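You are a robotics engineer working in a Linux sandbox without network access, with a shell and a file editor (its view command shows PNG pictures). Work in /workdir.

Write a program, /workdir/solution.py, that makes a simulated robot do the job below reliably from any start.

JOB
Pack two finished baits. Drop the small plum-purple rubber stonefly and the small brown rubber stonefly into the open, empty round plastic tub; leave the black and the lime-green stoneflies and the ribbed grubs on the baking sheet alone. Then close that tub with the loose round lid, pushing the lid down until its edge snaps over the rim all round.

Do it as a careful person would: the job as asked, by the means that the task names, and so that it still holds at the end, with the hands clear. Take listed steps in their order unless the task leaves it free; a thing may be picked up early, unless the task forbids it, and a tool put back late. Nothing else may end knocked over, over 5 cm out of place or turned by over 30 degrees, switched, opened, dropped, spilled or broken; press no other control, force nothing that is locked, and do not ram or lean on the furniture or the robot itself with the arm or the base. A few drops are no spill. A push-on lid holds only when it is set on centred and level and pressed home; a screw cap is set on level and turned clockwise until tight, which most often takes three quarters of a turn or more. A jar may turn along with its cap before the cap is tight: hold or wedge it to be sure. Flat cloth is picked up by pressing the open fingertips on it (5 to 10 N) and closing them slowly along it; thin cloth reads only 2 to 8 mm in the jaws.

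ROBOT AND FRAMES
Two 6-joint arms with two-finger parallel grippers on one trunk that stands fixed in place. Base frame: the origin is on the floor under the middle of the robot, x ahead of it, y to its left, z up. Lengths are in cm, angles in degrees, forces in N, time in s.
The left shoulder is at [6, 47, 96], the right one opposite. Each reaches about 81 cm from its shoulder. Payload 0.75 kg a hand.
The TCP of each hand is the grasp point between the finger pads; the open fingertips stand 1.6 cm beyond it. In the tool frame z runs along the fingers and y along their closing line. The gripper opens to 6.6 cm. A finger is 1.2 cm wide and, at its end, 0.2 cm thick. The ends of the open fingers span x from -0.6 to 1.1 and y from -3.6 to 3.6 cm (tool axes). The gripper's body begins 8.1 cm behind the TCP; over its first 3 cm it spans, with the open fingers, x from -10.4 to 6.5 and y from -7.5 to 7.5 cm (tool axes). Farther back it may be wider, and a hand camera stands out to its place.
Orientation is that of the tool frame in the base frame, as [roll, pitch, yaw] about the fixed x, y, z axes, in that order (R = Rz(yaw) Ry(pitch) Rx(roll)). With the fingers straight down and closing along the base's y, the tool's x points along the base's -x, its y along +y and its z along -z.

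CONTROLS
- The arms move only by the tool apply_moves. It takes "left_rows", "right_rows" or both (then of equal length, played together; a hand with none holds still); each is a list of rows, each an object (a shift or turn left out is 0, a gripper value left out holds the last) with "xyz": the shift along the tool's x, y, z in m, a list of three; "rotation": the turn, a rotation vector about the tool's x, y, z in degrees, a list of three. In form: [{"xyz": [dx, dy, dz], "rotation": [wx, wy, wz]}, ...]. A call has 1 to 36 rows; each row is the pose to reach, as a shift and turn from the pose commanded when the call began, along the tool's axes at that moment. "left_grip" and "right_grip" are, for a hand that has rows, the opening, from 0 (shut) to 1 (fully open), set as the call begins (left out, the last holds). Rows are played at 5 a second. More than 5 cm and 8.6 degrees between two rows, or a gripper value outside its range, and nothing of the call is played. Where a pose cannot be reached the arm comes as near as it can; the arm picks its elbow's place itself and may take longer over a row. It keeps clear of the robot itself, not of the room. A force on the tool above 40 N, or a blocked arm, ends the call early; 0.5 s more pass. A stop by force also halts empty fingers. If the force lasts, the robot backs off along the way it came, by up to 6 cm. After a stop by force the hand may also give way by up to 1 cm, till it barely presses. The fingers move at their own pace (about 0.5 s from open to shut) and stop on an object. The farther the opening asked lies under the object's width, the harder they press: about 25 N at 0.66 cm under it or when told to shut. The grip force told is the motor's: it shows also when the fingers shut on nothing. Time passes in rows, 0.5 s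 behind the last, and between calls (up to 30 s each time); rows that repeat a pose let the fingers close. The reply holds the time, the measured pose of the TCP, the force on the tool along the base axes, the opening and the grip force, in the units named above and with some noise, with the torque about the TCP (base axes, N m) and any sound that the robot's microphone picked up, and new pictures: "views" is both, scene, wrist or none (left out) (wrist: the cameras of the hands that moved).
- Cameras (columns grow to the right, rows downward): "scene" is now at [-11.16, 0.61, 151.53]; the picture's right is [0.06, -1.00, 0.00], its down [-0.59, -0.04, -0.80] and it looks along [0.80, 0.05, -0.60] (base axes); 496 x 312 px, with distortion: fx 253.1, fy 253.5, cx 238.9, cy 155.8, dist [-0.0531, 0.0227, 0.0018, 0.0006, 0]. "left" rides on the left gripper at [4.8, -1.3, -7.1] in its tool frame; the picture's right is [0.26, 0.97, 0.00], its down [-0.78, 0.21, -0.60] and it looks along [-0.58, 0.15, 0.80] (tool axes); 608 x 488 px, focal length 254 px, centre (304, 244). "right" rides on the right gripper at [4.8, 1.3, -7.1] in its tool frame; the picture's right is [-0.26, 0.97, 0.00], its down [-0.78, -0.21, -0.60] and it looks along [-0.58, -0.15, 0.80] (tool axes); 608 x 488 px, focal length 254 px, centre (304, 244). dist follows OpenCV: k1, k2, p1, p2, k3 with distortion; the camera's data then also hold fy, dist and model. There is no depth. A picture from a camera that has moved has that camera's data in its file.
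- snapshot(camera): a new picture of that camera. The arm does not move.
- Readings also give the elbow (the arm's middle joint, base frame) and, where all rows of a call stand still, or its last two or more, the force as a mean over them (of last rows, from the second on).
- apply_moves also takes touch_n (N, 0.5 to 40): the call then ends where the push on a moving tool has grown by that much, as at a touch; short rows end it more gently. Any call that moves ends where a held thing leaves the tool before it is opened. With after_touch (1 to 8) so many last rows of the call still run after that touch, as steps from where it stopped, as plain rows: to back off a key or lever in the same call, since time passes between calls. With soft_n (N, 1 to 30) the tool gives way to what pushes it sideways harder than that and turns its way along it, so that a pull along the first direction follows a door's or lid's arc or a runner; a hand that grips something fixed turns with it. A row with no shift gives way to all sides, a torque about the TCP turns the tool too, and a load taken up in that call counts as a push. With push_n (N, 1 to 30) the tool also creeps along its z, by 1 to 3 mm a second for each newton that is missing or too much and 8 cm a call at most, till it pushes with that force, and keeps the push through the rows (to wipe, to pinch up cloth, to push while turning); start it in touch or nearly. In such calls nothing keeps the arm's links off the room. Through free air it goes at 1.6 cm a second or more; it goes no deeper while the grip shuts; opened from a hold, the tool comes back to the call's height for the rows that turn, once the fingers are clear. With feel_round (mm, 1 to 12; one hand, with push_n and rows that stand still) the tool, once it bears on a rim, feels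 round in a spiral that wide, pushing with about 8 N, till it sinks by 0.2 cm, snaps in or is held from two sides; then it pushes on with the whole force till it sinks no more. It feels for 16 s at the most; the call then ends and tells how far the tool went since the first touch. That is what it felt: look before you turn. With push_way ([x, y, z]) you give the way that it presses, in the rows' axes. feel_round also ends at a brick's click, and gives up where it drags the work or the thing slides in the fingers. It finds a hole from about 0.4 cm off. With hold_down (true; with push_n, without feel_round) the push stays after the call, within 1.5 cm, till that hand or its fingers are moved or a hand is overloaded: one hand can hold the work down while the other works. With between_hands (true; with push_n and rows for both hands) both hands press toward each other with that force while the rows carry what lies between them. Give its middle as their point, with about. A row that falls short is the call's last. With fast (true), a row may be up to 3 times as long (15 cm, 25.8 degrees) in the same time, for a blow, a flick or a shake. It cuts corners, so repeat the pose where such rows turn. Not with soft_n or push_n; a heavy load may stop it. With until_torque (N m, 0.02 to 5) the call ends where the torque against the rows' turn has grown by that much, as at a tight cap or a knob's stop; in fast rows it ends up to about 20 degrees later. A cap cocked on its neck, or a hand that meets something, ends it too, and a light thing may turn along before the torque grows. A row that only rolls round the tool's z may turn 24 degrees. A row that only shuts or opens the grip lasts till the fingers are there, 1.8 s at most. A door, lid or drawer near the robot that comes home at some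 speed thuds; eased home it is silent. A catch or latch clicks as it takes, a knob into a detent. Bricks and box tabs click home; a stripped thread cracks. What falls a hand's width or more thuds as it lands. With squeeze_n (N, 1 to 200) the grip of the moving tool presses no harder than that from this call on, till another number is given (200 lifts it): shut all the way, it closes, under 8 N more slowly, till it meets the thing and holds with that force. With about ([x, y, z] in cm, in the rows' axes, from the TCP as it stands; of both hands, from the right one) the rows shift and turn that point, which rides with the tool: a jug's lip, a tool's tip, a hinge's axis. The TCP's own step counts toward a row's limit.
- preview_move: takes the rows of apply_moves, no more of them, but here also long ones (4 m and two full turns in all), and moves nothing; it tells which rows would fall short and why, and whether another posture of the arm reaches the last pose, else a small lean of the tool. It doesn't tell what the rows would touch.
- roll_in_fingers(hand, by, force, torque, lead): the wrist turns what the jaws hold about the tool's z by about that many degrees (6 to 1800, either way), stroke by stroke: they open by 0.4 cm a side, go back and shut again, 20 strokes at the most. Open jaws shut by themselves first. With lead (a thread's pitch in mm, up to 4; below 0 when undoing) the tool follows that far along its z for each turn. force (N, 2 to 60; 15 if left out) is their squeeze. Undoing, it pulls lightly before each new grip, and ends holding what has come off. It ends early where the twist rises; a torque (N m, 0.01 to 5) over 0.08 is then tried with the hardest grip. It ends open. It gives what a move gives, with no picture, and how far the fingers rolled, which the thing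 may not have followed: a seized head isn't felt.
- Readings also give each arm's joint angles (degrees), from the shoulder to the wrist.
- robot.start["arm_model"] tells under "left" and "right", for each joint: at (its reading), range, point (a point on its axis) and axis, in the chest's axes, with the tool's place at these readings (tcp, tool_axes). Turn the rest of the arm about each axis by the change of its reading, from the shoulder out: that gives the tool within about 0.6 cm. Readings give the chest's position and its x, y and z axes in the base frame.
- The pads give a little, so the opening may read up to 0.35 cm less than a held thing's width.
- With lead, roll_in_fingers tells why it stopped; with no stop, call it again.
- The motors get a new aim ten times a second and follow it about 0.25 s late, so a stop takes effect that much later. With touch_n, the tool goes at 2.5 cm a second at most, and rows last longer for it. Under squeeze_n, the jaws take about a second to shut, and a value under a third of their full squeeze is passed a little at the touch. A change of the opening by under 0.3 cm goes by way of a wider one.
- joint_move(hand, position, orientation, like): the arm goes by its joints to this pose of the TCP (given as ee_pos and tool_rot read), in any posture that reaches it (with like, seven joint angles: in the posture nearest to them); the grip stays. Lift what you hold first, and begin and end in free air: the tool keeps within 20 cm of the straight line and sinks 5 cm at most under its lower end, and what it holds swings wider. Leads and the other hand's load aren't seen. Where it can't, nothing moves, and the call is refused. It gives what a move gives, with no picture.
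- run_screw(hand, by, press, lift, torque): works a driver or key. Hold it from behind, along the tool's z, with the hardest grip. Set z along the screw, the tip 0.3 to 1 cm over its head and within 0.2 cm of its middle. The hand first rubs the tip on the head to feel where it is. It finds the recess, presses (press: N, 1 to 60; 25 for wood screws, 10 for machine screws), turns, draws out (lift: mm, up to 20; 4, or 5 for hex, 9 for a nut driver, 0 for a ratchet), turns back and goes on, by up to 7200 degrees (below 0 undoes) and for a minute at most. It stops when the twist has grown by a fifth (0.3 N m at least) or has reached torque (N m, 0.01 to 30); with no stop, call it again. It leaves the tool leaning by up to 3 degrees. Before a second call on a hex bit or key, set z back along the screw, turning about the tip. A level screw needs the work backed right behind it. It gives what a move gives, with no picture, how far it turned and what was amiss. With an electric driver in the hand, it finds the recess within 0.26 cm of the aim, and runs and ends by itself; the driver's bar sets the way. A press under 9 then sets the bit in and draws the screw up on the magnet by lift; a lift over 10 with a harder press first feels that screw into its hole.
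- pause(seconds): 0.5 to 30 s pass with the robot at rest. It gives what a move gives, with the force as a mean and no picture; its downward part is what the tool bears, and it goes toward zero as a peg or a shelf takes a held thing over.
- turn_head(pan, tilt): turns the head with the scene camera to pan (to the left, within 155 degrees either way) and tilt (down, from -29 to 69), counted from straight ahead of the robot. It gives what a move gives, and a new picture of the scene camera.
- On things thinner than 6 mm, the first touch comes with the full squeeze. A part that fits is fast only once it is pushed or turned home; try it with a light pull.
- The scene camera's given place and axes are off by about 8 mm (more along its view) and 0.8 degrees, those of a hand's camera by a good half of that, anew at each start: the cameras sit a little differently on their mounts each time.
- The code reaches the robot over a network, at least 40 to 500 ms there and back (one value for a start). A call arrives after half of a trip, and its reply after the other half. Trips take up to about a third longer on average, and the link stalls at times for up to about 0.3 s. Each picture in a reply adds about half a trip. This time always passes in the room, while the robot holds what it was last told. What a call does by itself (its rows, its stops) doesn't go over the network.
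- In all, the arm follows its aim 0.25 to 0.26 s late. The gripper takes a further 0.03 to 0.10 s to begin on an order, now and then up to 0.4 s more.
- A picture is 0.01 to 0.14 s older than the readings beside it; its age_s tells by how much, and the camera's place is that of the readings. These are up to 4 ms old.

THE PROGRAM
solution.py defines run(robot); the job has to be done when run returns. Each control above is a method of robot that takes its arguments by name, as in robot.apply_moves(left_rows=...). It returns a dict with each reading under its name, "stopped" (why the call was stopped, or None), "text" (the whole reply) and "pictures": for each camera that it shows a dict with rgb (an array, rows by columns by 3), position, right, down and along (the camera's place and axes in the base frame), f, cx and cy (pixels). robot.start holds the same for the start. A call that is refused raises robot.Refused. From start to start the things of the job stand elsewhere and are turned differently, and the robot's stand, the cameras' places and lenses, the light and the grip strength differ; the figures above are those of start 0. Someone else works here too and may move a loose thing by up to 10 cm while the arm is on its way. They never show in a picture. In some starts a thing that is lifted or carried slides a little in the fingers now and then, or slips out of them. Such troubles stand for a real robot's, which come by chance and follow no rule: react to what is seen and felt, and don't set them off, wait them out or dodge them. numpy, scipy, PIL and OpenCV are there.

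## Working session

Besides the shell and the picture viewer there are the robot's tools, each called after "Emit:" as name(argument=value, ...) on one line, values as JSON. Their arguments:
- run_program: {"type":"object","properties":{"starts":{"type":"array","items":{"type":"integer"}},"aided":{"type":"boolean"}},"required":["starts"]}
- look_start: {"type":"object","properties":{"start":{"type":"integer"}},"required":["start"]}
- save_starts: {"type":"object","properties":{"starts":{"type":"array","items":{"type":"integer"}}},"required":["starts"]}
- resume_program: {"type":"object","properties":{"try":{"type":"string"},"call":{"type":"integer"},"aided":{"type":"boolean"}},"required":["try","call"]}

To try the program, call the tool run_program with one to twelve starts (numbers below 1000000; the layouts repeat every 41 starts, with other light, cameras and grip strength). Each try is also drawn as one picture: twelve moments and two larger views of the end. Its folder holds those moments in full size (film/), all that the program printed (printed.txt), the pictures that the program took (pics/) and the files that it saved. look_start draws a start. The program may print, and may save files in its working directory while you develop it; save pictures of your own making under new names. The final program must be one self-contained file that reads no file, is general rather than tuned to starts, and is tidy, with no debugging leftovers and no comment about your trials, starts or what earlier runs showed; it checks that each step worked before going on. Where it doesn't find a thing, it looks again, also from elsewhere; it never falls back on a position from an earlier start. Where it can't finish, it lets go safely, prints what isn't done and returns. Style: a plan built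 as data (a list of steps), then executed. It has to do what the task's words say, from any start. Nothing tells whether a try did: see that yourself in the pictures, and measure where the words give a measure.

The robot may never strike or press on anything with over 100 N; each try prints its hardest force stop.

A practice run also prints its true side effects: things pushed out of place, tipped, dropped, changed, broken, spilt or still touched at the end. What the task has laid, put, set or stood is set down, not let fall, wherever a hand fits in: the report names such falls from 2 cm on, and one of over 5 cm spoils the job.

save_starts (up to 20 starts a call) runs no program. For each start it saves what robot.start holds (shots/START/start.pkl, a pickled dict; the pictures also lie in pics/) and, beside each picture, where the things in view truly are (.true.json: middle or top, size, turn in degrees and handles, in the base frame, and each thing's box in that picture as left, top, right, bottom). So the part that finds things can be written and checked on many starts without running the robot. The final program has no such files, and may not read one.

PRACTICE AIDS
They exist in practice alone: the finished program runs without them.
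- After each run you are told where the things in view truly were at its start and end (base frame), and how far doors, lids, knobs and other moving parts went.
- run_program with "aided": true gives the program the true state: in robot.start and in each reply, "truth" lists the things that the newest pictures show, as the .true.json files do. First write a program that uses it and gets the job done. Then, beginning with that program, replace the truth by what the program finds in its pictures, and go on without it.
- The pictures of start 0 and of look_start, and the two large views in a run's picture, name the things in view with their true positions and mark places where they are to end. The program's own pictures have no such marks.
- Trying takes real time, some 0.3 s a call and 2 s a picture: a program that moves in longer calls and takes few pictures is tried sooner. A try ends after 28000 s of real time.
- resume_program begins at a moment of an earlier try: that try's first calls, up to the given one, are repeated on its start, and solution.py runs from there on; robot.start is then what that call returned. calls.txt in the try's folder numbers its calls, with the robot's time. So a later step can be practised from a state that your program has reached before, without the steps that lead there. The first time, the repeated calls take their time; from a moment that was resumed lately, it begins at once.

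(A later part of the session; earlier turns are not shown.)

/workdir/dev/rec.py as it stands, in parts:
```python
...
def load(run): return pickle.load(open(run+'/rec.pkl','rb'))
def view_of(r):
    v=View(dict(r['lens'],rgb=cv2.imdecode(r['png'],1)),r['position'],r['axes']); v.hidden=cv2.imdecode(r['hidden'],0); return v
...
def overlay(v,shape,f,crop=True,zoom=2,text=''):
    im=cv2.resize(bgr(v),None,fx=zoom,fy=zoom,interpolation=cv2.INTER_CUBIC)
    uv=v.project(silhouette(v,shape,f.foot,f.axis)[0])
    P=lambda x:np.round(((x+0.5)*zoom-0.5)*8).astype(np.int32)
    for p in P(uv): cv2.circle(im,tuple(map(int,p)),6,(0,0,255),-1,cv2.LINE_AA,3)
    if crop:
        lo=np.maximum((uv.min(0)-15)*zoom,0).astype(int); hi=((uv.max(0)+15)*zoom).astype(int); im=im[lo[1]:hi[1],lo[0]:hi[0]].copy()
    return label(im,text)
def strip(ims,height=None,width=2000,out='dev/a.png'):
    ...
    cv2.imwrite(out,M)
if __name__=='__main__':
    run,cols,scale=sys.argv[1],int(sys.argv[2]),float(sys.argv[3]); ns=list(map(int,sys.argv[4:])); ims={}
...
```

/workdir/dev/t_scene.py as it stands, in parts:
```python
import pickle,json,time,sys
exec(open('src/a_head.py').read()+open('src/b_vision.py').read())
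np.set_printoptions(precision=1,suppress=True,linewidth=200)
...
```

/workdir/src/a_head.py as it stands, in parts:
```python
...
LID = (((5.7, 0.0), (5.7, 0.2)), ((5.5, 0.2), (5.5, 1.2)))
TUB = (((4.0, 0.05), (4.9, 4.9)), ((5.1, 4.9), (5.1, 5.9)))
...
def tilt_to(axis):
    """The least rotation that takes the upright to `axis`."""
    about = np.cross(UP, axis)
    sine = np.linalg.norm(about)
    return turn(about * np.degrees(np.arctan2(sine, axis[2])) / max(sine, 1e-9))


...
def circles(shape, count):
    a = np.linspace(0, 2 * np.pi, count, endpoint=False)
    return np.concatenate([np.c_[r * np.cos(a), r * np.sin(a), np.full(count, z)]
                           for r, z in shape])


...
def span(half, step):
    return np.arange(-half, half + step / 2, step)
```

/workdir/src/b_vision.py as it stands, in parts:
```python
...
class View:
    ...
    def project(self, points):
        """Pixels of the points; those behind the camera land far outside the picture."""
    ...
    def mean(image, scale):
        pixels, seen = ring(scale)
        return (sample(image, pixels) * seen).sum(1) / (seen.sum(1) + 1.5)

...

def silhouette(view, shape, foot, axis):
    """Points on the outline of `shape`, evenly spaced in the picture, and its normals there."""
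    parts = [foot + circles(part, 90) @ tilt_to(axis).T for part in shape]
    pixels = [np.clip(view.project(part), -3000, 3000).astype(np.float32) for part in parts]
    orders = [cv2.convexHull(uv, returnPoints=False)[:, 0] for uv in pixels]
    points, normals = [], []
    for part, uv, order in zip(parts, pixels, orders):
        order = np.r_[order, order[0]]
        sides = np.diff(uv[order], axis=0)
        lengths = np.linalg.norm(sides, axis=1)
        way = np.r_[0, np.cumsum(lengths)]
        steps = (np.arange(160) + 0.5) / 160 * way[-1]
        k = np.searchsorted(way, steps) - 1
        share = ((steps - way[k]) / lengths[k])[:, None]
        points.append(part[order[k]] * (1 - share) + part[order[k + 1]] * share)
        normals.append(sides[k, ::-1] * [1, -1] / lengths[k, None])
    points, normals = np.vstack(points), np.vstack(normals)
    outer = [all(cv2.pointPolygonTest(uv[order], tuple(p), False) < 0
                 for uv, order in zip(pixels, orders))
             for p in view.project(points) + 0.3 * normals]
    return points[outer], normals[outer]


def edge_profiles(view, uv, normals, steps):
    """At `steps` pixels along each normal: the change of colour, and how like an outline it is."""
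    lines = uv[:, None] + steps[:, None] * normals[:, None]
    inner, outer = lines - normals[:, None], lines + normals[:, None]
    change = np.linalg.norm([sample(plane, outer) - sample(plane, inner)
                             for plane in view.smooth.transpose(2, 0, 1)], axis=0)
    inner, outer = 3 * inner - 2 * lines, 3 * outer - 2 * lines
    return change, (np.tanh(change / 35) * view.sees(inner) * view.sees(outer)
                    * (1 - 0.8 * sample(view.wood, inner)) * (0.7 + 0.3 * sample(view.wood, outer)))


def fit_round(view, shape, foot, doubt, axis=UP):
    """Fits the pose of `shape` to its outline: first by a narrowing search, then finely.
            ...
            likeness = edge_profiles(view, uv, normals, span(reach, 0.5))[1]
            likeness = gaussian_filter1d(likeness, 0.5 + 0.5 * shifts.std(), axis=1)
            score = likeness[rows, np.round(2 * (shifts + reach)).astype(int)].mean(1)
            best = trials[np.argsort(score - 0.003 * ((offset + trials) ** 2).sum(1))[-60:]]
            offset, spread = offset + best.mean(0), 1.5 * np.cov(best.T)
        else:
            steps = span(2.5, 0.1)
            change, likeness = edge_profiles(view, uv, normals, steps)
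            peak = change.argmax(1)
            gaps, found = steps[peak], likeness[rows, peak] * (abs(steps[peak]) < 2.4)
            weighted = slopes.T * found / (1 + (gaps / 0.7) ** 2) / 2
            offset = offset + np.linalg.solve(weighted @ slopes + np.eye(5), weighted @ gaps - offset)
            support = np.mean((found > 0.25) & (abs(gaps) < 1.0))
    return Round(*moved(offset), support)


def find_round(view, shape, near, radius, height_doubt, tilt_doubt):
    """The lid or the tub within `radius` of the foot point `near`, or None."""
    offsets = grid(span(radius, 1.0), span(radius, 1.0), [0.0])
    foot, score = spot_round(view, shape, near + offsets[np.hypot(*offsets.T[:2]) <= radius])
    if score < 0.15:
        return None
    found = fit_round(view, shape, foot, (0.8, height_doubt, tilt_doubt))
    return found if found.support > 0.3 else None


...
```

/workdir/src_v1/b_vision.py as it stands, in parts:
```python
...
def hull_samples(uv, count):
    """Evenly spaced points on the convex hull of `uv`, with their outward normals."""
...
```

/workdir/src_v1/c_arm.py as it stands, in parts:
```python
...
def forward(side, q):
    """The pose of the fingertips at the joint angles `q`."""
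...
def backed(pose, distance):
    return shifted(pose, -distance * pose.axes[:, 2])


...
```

View /workdir/dev/a.png

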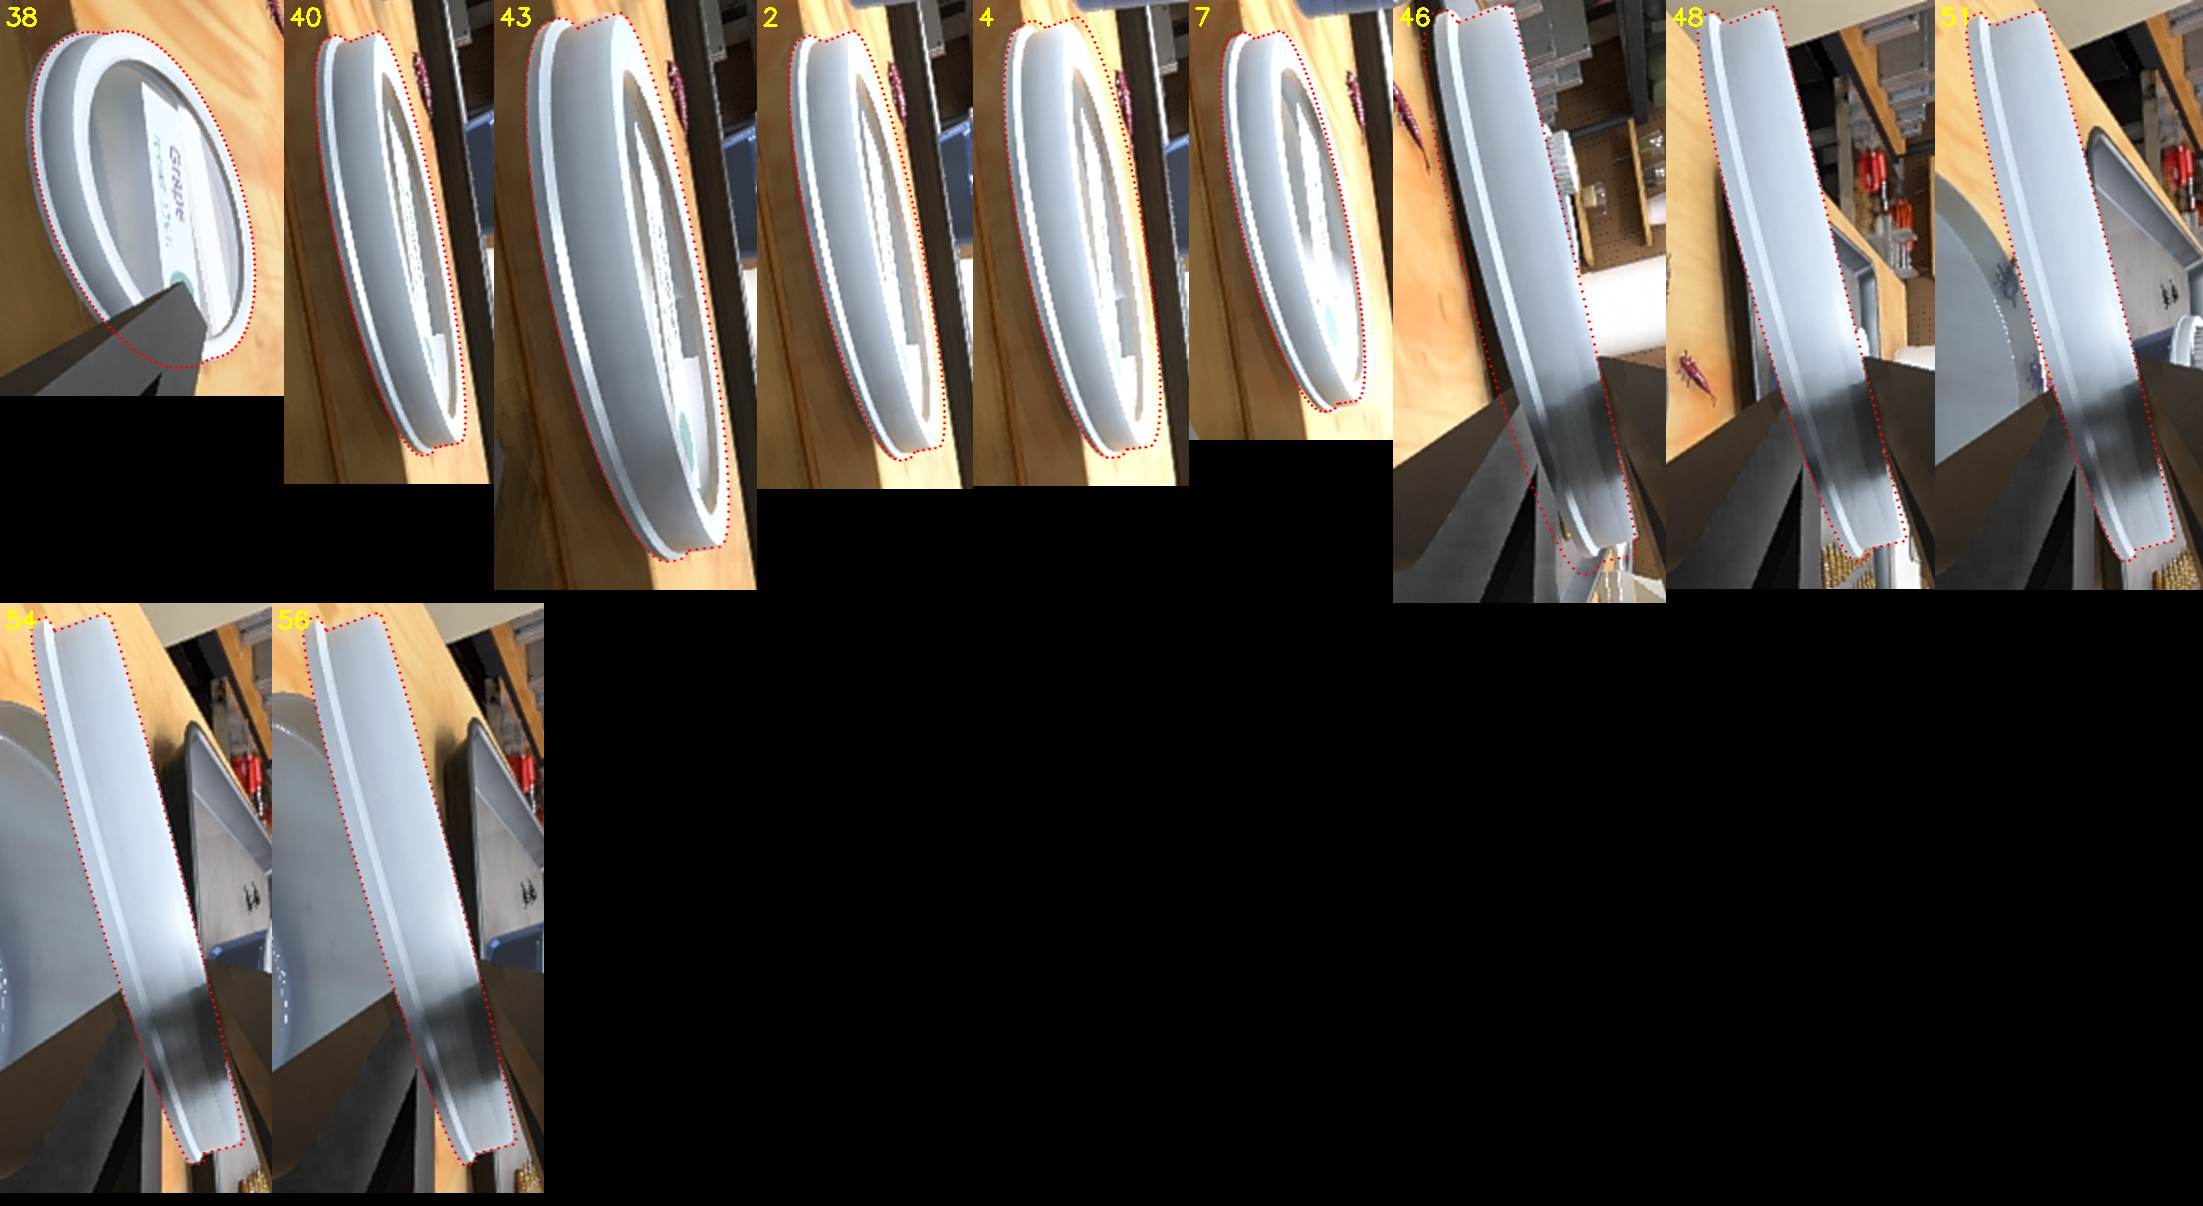

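```bash
cd /workdir; python3 - <<'E'
s=open('src/b_vision.py').read()
old=s[s.index('def silhouette'):s.index('def edge_profiles')]
new='''def hull_samples(view, body):
    """Points of `body` evenly spaced round its outline in the picture, with the normals there."""
    uv = np.clip(view.project(body), -3000, 3000).astype(np.float32)
    order = cv2.convexHull(uv, returnPoints=False)[:, 0]
    order = np.r_[order, order[0]]
    sides = np.diff(uv[order], axis=0)
    lengths = np.linalg.norm(sides, axis=1)
    way = np.r_[0, np.cumsum(lengths)]
    steps = (np.arange(160) + 0.5) / 160 * way[-1]
    k = np.searchsorted(way, steps) - 1
    share = ((steps - way[k]) / lengths[k])[:, None]
    return (body[order[k]] * (1 - share) + body[order[k + 1]] * share,
            sides[k, ::-1] * [1, -1] / lengths[k, None])


def contours(view, shape, foot, axis):
    """Points on the outline of `shape` and on its parts' near upper edges, with their normals."""
    def sampled(rings):
        return hull_samples(view, foot + circles(rings, 90) @ tilt_to(axis).T)

    hulls = [sampled(part) for part in shape]
    points, normals = (np.vstack(column) for column in zip(*hulls))
    beyond = view.project(points) + 0.3 * normals
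    outer = np.all([(beyond @ n.T - (view.project(p) * n).sum(1)).max(1) > 0 for p, n in hulls], 0)
    edges = [(points[outer], normals[outer])]
    for part in shape:
        points, normals = (column[::2] for column in sampled(part[-1:]))
        near = ((points - foot - part[-1][1] * axis) * (view.position - points)).sum(1) > 0
        edges.append((points[near], normals[near]))
    return (np.vstack(column) for column in zip(*edges))


'''
s=s.replace(old,new).replace("silhouette(view","contours(view")
s=s.replace("""            peak = change.argmax(1)
            gaps, found = steps[peak], likeness[rows, peak] * (abs(steps[peak]) < 2.4)
""","""            crest = (change > np.roll(change, 1, 1)) & (change >= np.roll(change, -1, 1))
            likeness = likeness * crest * (abs(steps) < 2.45)
            peak = (likeness / (1 + (steps / 2) ** 2)).argmax(1)
            gaps, found = steps[peak], likeness[rows, peak]
""")
open('src/b_vision.py','w').write(s)
s=open('dev/rec.py').read()
s=s.replace("silhouette(v,shape,f.foot,f.axis)[0]","next(contours(v,shape,f.foot,f.axis))")
open('dev/rec.py','w').write(s)
E
cat > dev/t_shape.py <<'E'
import sys,glob; sys.path.insert(0,'dev')
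from rec import *
from scipy.optimize import least_squares
def pics(spec): 
    for run,ns in spec:
        R={}
        for r in load(glob.glob('runs/%s_start*'%run)[0]): R[r['n']]=r
        for n in ns: yield R[n]
def calibrate(make,p,items):
    p=np.array(p,float); fits=[f for _,f in items]
    for it in range(5):
        shape=make(p); data=[]
        for k,(v,_) in enumerate(items):
            f=fits[k]=fit_round(v,shape,fits[k].foot,(0.15,0.15,1.5),fits[k].axis)
            pts,nor=contours(v,shape,f.foot,f.axis); uv=v.project(pts); steps=span(3,0.1); rows=np.arange(len(uv))
            ch,lk=edge_profiles(v,uv,nor,steps); lk=lk*(ch>np.roll(ch,1,1))*(ch>=np.roll(ch,-1,1))*(abs(steps)<2.95)
            pk=(lk/(1+(steps/3)**2)).argmax(1); g=steps[pk]; w=lk[rows,pk]
            loc=(pts-f.foot)@tilt_to(f.axis); r=np.hypot(*loc.T[:2]); z=loc[:,2]; rad=np.c_[loc[:,:2]/r[:,None],0*r]@tilt_to(f.axis).T
            C=np.array([c for part in shape for c in part]); segs=[]; i=0
            for part in shape:
                segs+=[(i+j,i+j+1) for j in range(len(part)-1)]; i+=len(part)
            best=np.full(len(r),9.); W=np.zeros((len(r),len(C)))
            for a,b in segs:
                d=C[b]-C[a]; t=np.clip((np.c_[r,z]-C[a])@d/(d@d),0,1); e=np.linalg.norm(np.c_[r,z]-C[a]-t[:,None]*d,axis=1); m=e<best
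                best[m]=e[m]; W[m]=0; W[m,a]=1-t[m]; W[m,b]=t[m]
            mot=list(np.eye(3))+[np.radians(np.cross(a,pts-f.foot)) for a in np.eye(3)[:2]]
            for i in range(len(p)):
                dC=np.array([c for part in make(p+np.eye(len(p))[i]) for c in part])-C; d=W@dC; mot.append(rad*d[:,:1]+f.axis*d[:,1:])
            J=np.column_stack([((v.project(pts+0.01*m)-uv)*nor).sum(1)*100 for m in mot]); data.append((J,g,w))
        n=len(items)
        def res(x): return np.concatenate([np.sqrt(w)*np.arcsinh((g-J@np.r_[x[5*k:5*k+5],x[5*n:]])/0.5) for k,(J,g,w) in enumerate(data)]+[x[5*n:]*3,x[:5*n]*0.3])
        x=least_squares(res,np.zeros(5*n+len(p))).x; p=p+x[5*n:]
        print(p,'support',np.array([f.support for f in fits]))
    return make(p),fits
if __name__=='__main__':
  if sys.argv[1]=='lid':
    items=[]
    for r in pics([('012',[38,40,43,48,51,54,56,32]),('017',[2,4,7])]):
        v=view_of(r); tip,ax=r['pose']
        if r['n']==32: f=fit_round(v,LID,np.array([27.67,-2.46,94.0]),(0.3,0.3,3))
        elif r['opening']>3: f=fit_round(v,LID,np.array([29.1,-2.7,94.1]),(0.3,0.3,2))
        else: v.hidden[:]=0; up=ax[:,1]*np.sign(ax[2,1]); f=fit_round(v,LID,tip+4.05*ax[:,2]-0.9*up,(0.2,0.2,3),up)
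        items.append((v,f))
    shape,fits=calibrate(lambda p:(((5.7,0.0),(5.7,p[0])),((p[1],p[0]),(p[2],p[3]))),[0.2,5.5,5.5,1.15],items)
  else:
    items=[]
    for r in list(pics([('012',[48,51]),('017',[13,15,18,20])]))+[r for r in load('runs/011_start1') if r['f']=='find_round' and r['step'].startswith('drop')]:
        v=view_of(r); f=find_round(v,TUB,np.array([31.7,13.3,93.9]),2,0.5,3); items.append((v,f))
    shape,fits=calibrate(lambda p:(((p[0],p[1]),(p[2],p[3])),((p[4],p[3]),(5.1,5.9))),[4.0,0.05,4.9,4.9,5.1],items)
  for f in fits: print(f.foot,np.degrees(f.axis[:2]))
  strip([overlay(v,shape,f) for (v,_),f in zip(items,fits)],height=480,width=2300)
E
python3 dev/t_shape.py lid; cp dev/a.png dev/b.png; python3 dev/t_shape.py tub
```

```text
[0.2  5.6  5.48 1.19] support [0.68 0.93 0.77 0.76 0.79 0.82 0.82 0.99 0.88 0.75 0.82]
[0.2  5.59 5.49 1.21] support [0.75 0.99 0.94 0.79 0.84 0.84 0.85 0.98 0.9  0.73 0.84]
[0.2  5.59 5.49 1.21] support [0.75 1.   0.94 0.8  0.85 0.88 0.89 0.99 0.9  0.74 0.84]
[0.2  5.59 5.49 1.21] support [0.75 1.   0.94 0.87 0.86 0.88 0.88 0.99 0.9  0.73 0.85]
[0.2  5.6  5.49 1.21] support [0.75 1.   0.94 0.87 0.86 0.88 0.88 0.99 0.91 0.73 0.84]
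[28.96 -2.7  93.74] [ 1.31 -0.96]
[29.18 -2.73 94.11] [ 0.68 -1.09]
[29.1  -2.66 94.14] [ 0.82 -1.18]
[ 30.35  13.29 108.63] [17.93 10.22]
[ 32.94  14.14 102.75] [20.67  9.18]
[ 33.31  14.04 100.49] [20.51  9.73]
[ 32.14  13.3  100.23] [20.31 10.13]
[27.72 -2.48 93.87] [0.82 0.44]
[29.16 -2.68 94.13] [ 0.56 -1.17]
[29.09 -2.69 94.36] [-1.36 -1.69]
[29.47 -2.48 93.79] [ 2.33 -1.02]
[4.2  0.3  4.97 4.86 5.09] support [0.62 0.49 0.65 0.48 0.42 0.38 0.78 0.94 0.81 0.98]
[4.24 0.36 4.99 4.86 5.09] support [0.74 0.59 0.84 0.65 0.56 0.56 0.78 0.94 0.81 0.98]
[4.24 0.36 4.99 4.86 5.09] support [0.75 0.59 0.84 0.65 0.54 0.56 0.78 0.94 0.81 0.98]
[4.24 0.36 4.99 4.86 5.09] support [0.74 0.58 0.84 0.65 0.55 0.57 0.78 0.94 0.81 0.98]
[4.24 0.36 4.99 4.86 5.09] support [0.74 0.58 0.84 0.65 0.55 0.57 0.78 0.94 0.81 0.98]
[31.53 13.39 93.54] [ 2.67 -0.4 ]
[31.89 13.38 93.74] [ 2.46 -0.72]
[31.83 13.15 93.54] [ 2.67 -0.61]
[32.1  13.22 93.82] [ 2.35 -0.82]
[32.2  13.16 93.86] [ 2.17 -0.88]
[32.2  13.07 93.84] [ 2.09 -1.12]
[31.47 13.04 94.12] [0.89 3.37]
[31.44 13.12 94.08] [0.92 2.95]
[31.38 13.13 94.04] [1.37 2.54]
[31.38 13.1  94.02] [1.53 2.55]
```

View /workdir/dev/a.png

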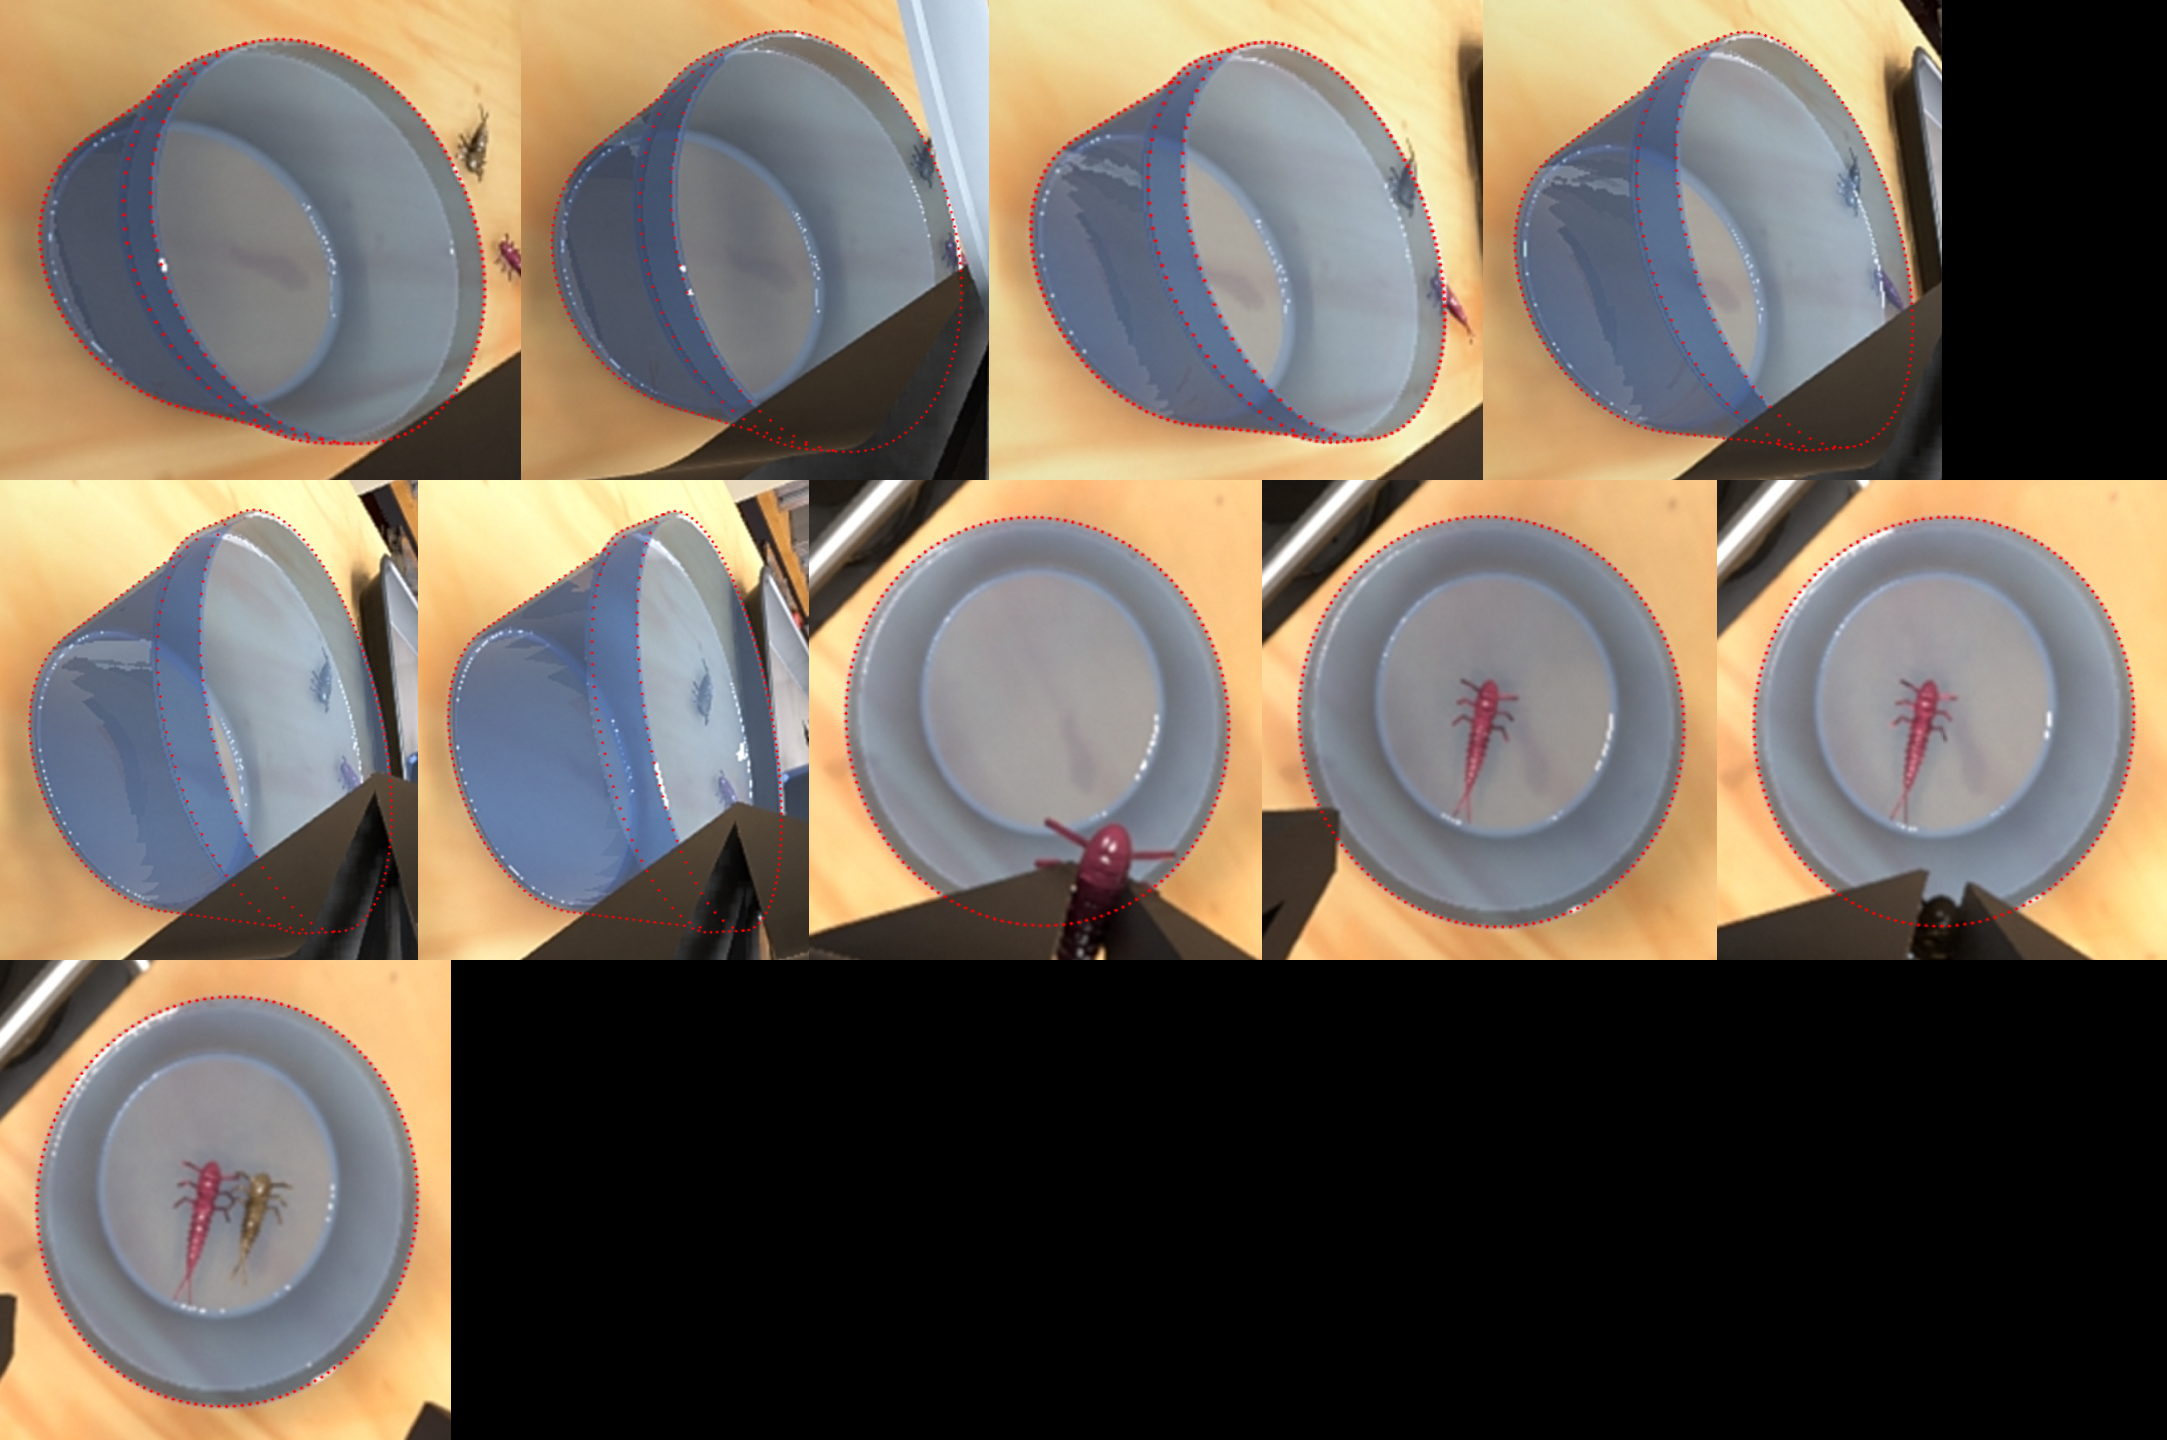

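```bash
cd /workdir; cat > dev/t_trail.py <<'E'
import sys,glob; sys.path.insert(0,'dev')
from rec import *
def levers(q):
    h=[backed(forward('left',q+d),16).tip[2] for d in np.vstack([np.zeros(6),np.eye(6)])]
    return np.degrees(h[0]-np.array(h[1:]))
rows={}
for f in sorted(glob.glob('runs/019*/d.pkl')):
    for side,d,sg,q0,c,q in pickle.load(open(f,'rb')):
        L=levers(q)
        for j in range(6):
            mv=q[j]-q0[j]
            if d and abs(mv)>0.7: rows.setdefault((j,int(np.sign(mv))),[]).append((L[j],q[j]-c[j]))
for k in sorted(rows):
    R=np.array(rows[k]); X=np.c_[R[:,0],np.ones(len(R))]; y=R[:,1]
    w=np.linalg.lstsq(X,y,rcond=1e-2 if k[0] in(0,5) else None)[0]; print(k,'%.3f %.2f res %.2f'%(*w,(y-X@w).std()),'lever %.1f..%.1f mean y %.2f'%(R[:,0].min(),R[:,0].max(),y.mean()))
E
python3 dev/t_trail.py
```

```text
(0, -1) 0.000 0.14 res 0.11 lever 0.0..0.0 mean y 0.14
(0, 1) 0.000 -0.11 res 0.13 lever 0.0..0.0 mean y -0.11
(1, -1) 0.052 0.05 res 0.13 lever 12.7..58.6 mean y 1.88
(1, 1) 0.017 -0.53 res 0.12 lever 14.5..59.5 mean y 0.10
(2, -1) -0.021 1.47 res 0.19 lever 27.5..35.3 mean y 0.82
(2, 1) 0.008 -0.31 res 0.18 lever 27.2..35.2 mean y -0.05
(3, -1) 0.082 0.14 res 0.19 lever -5.4..5.4 mean y 0.15
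(3, 1) 0.083 -0.18 res 0.25 lever -5.5..5.3 mean y -0.20
(4, -1) 0.061 0.23 res 0.20 lever -2.4..3.5 mean y 0.31
(4, 1) 0.067 -0.27 res 0.17 lever -2.3..3.2 mean y -0.21
(5, -1) -0.111 0.20 res 0.21 lever -0.4..0.4 mean y 0.20
(5, 1) -0.553 -0.13 res 0.27 lever -0.4..0.4 mean y -0.13
```

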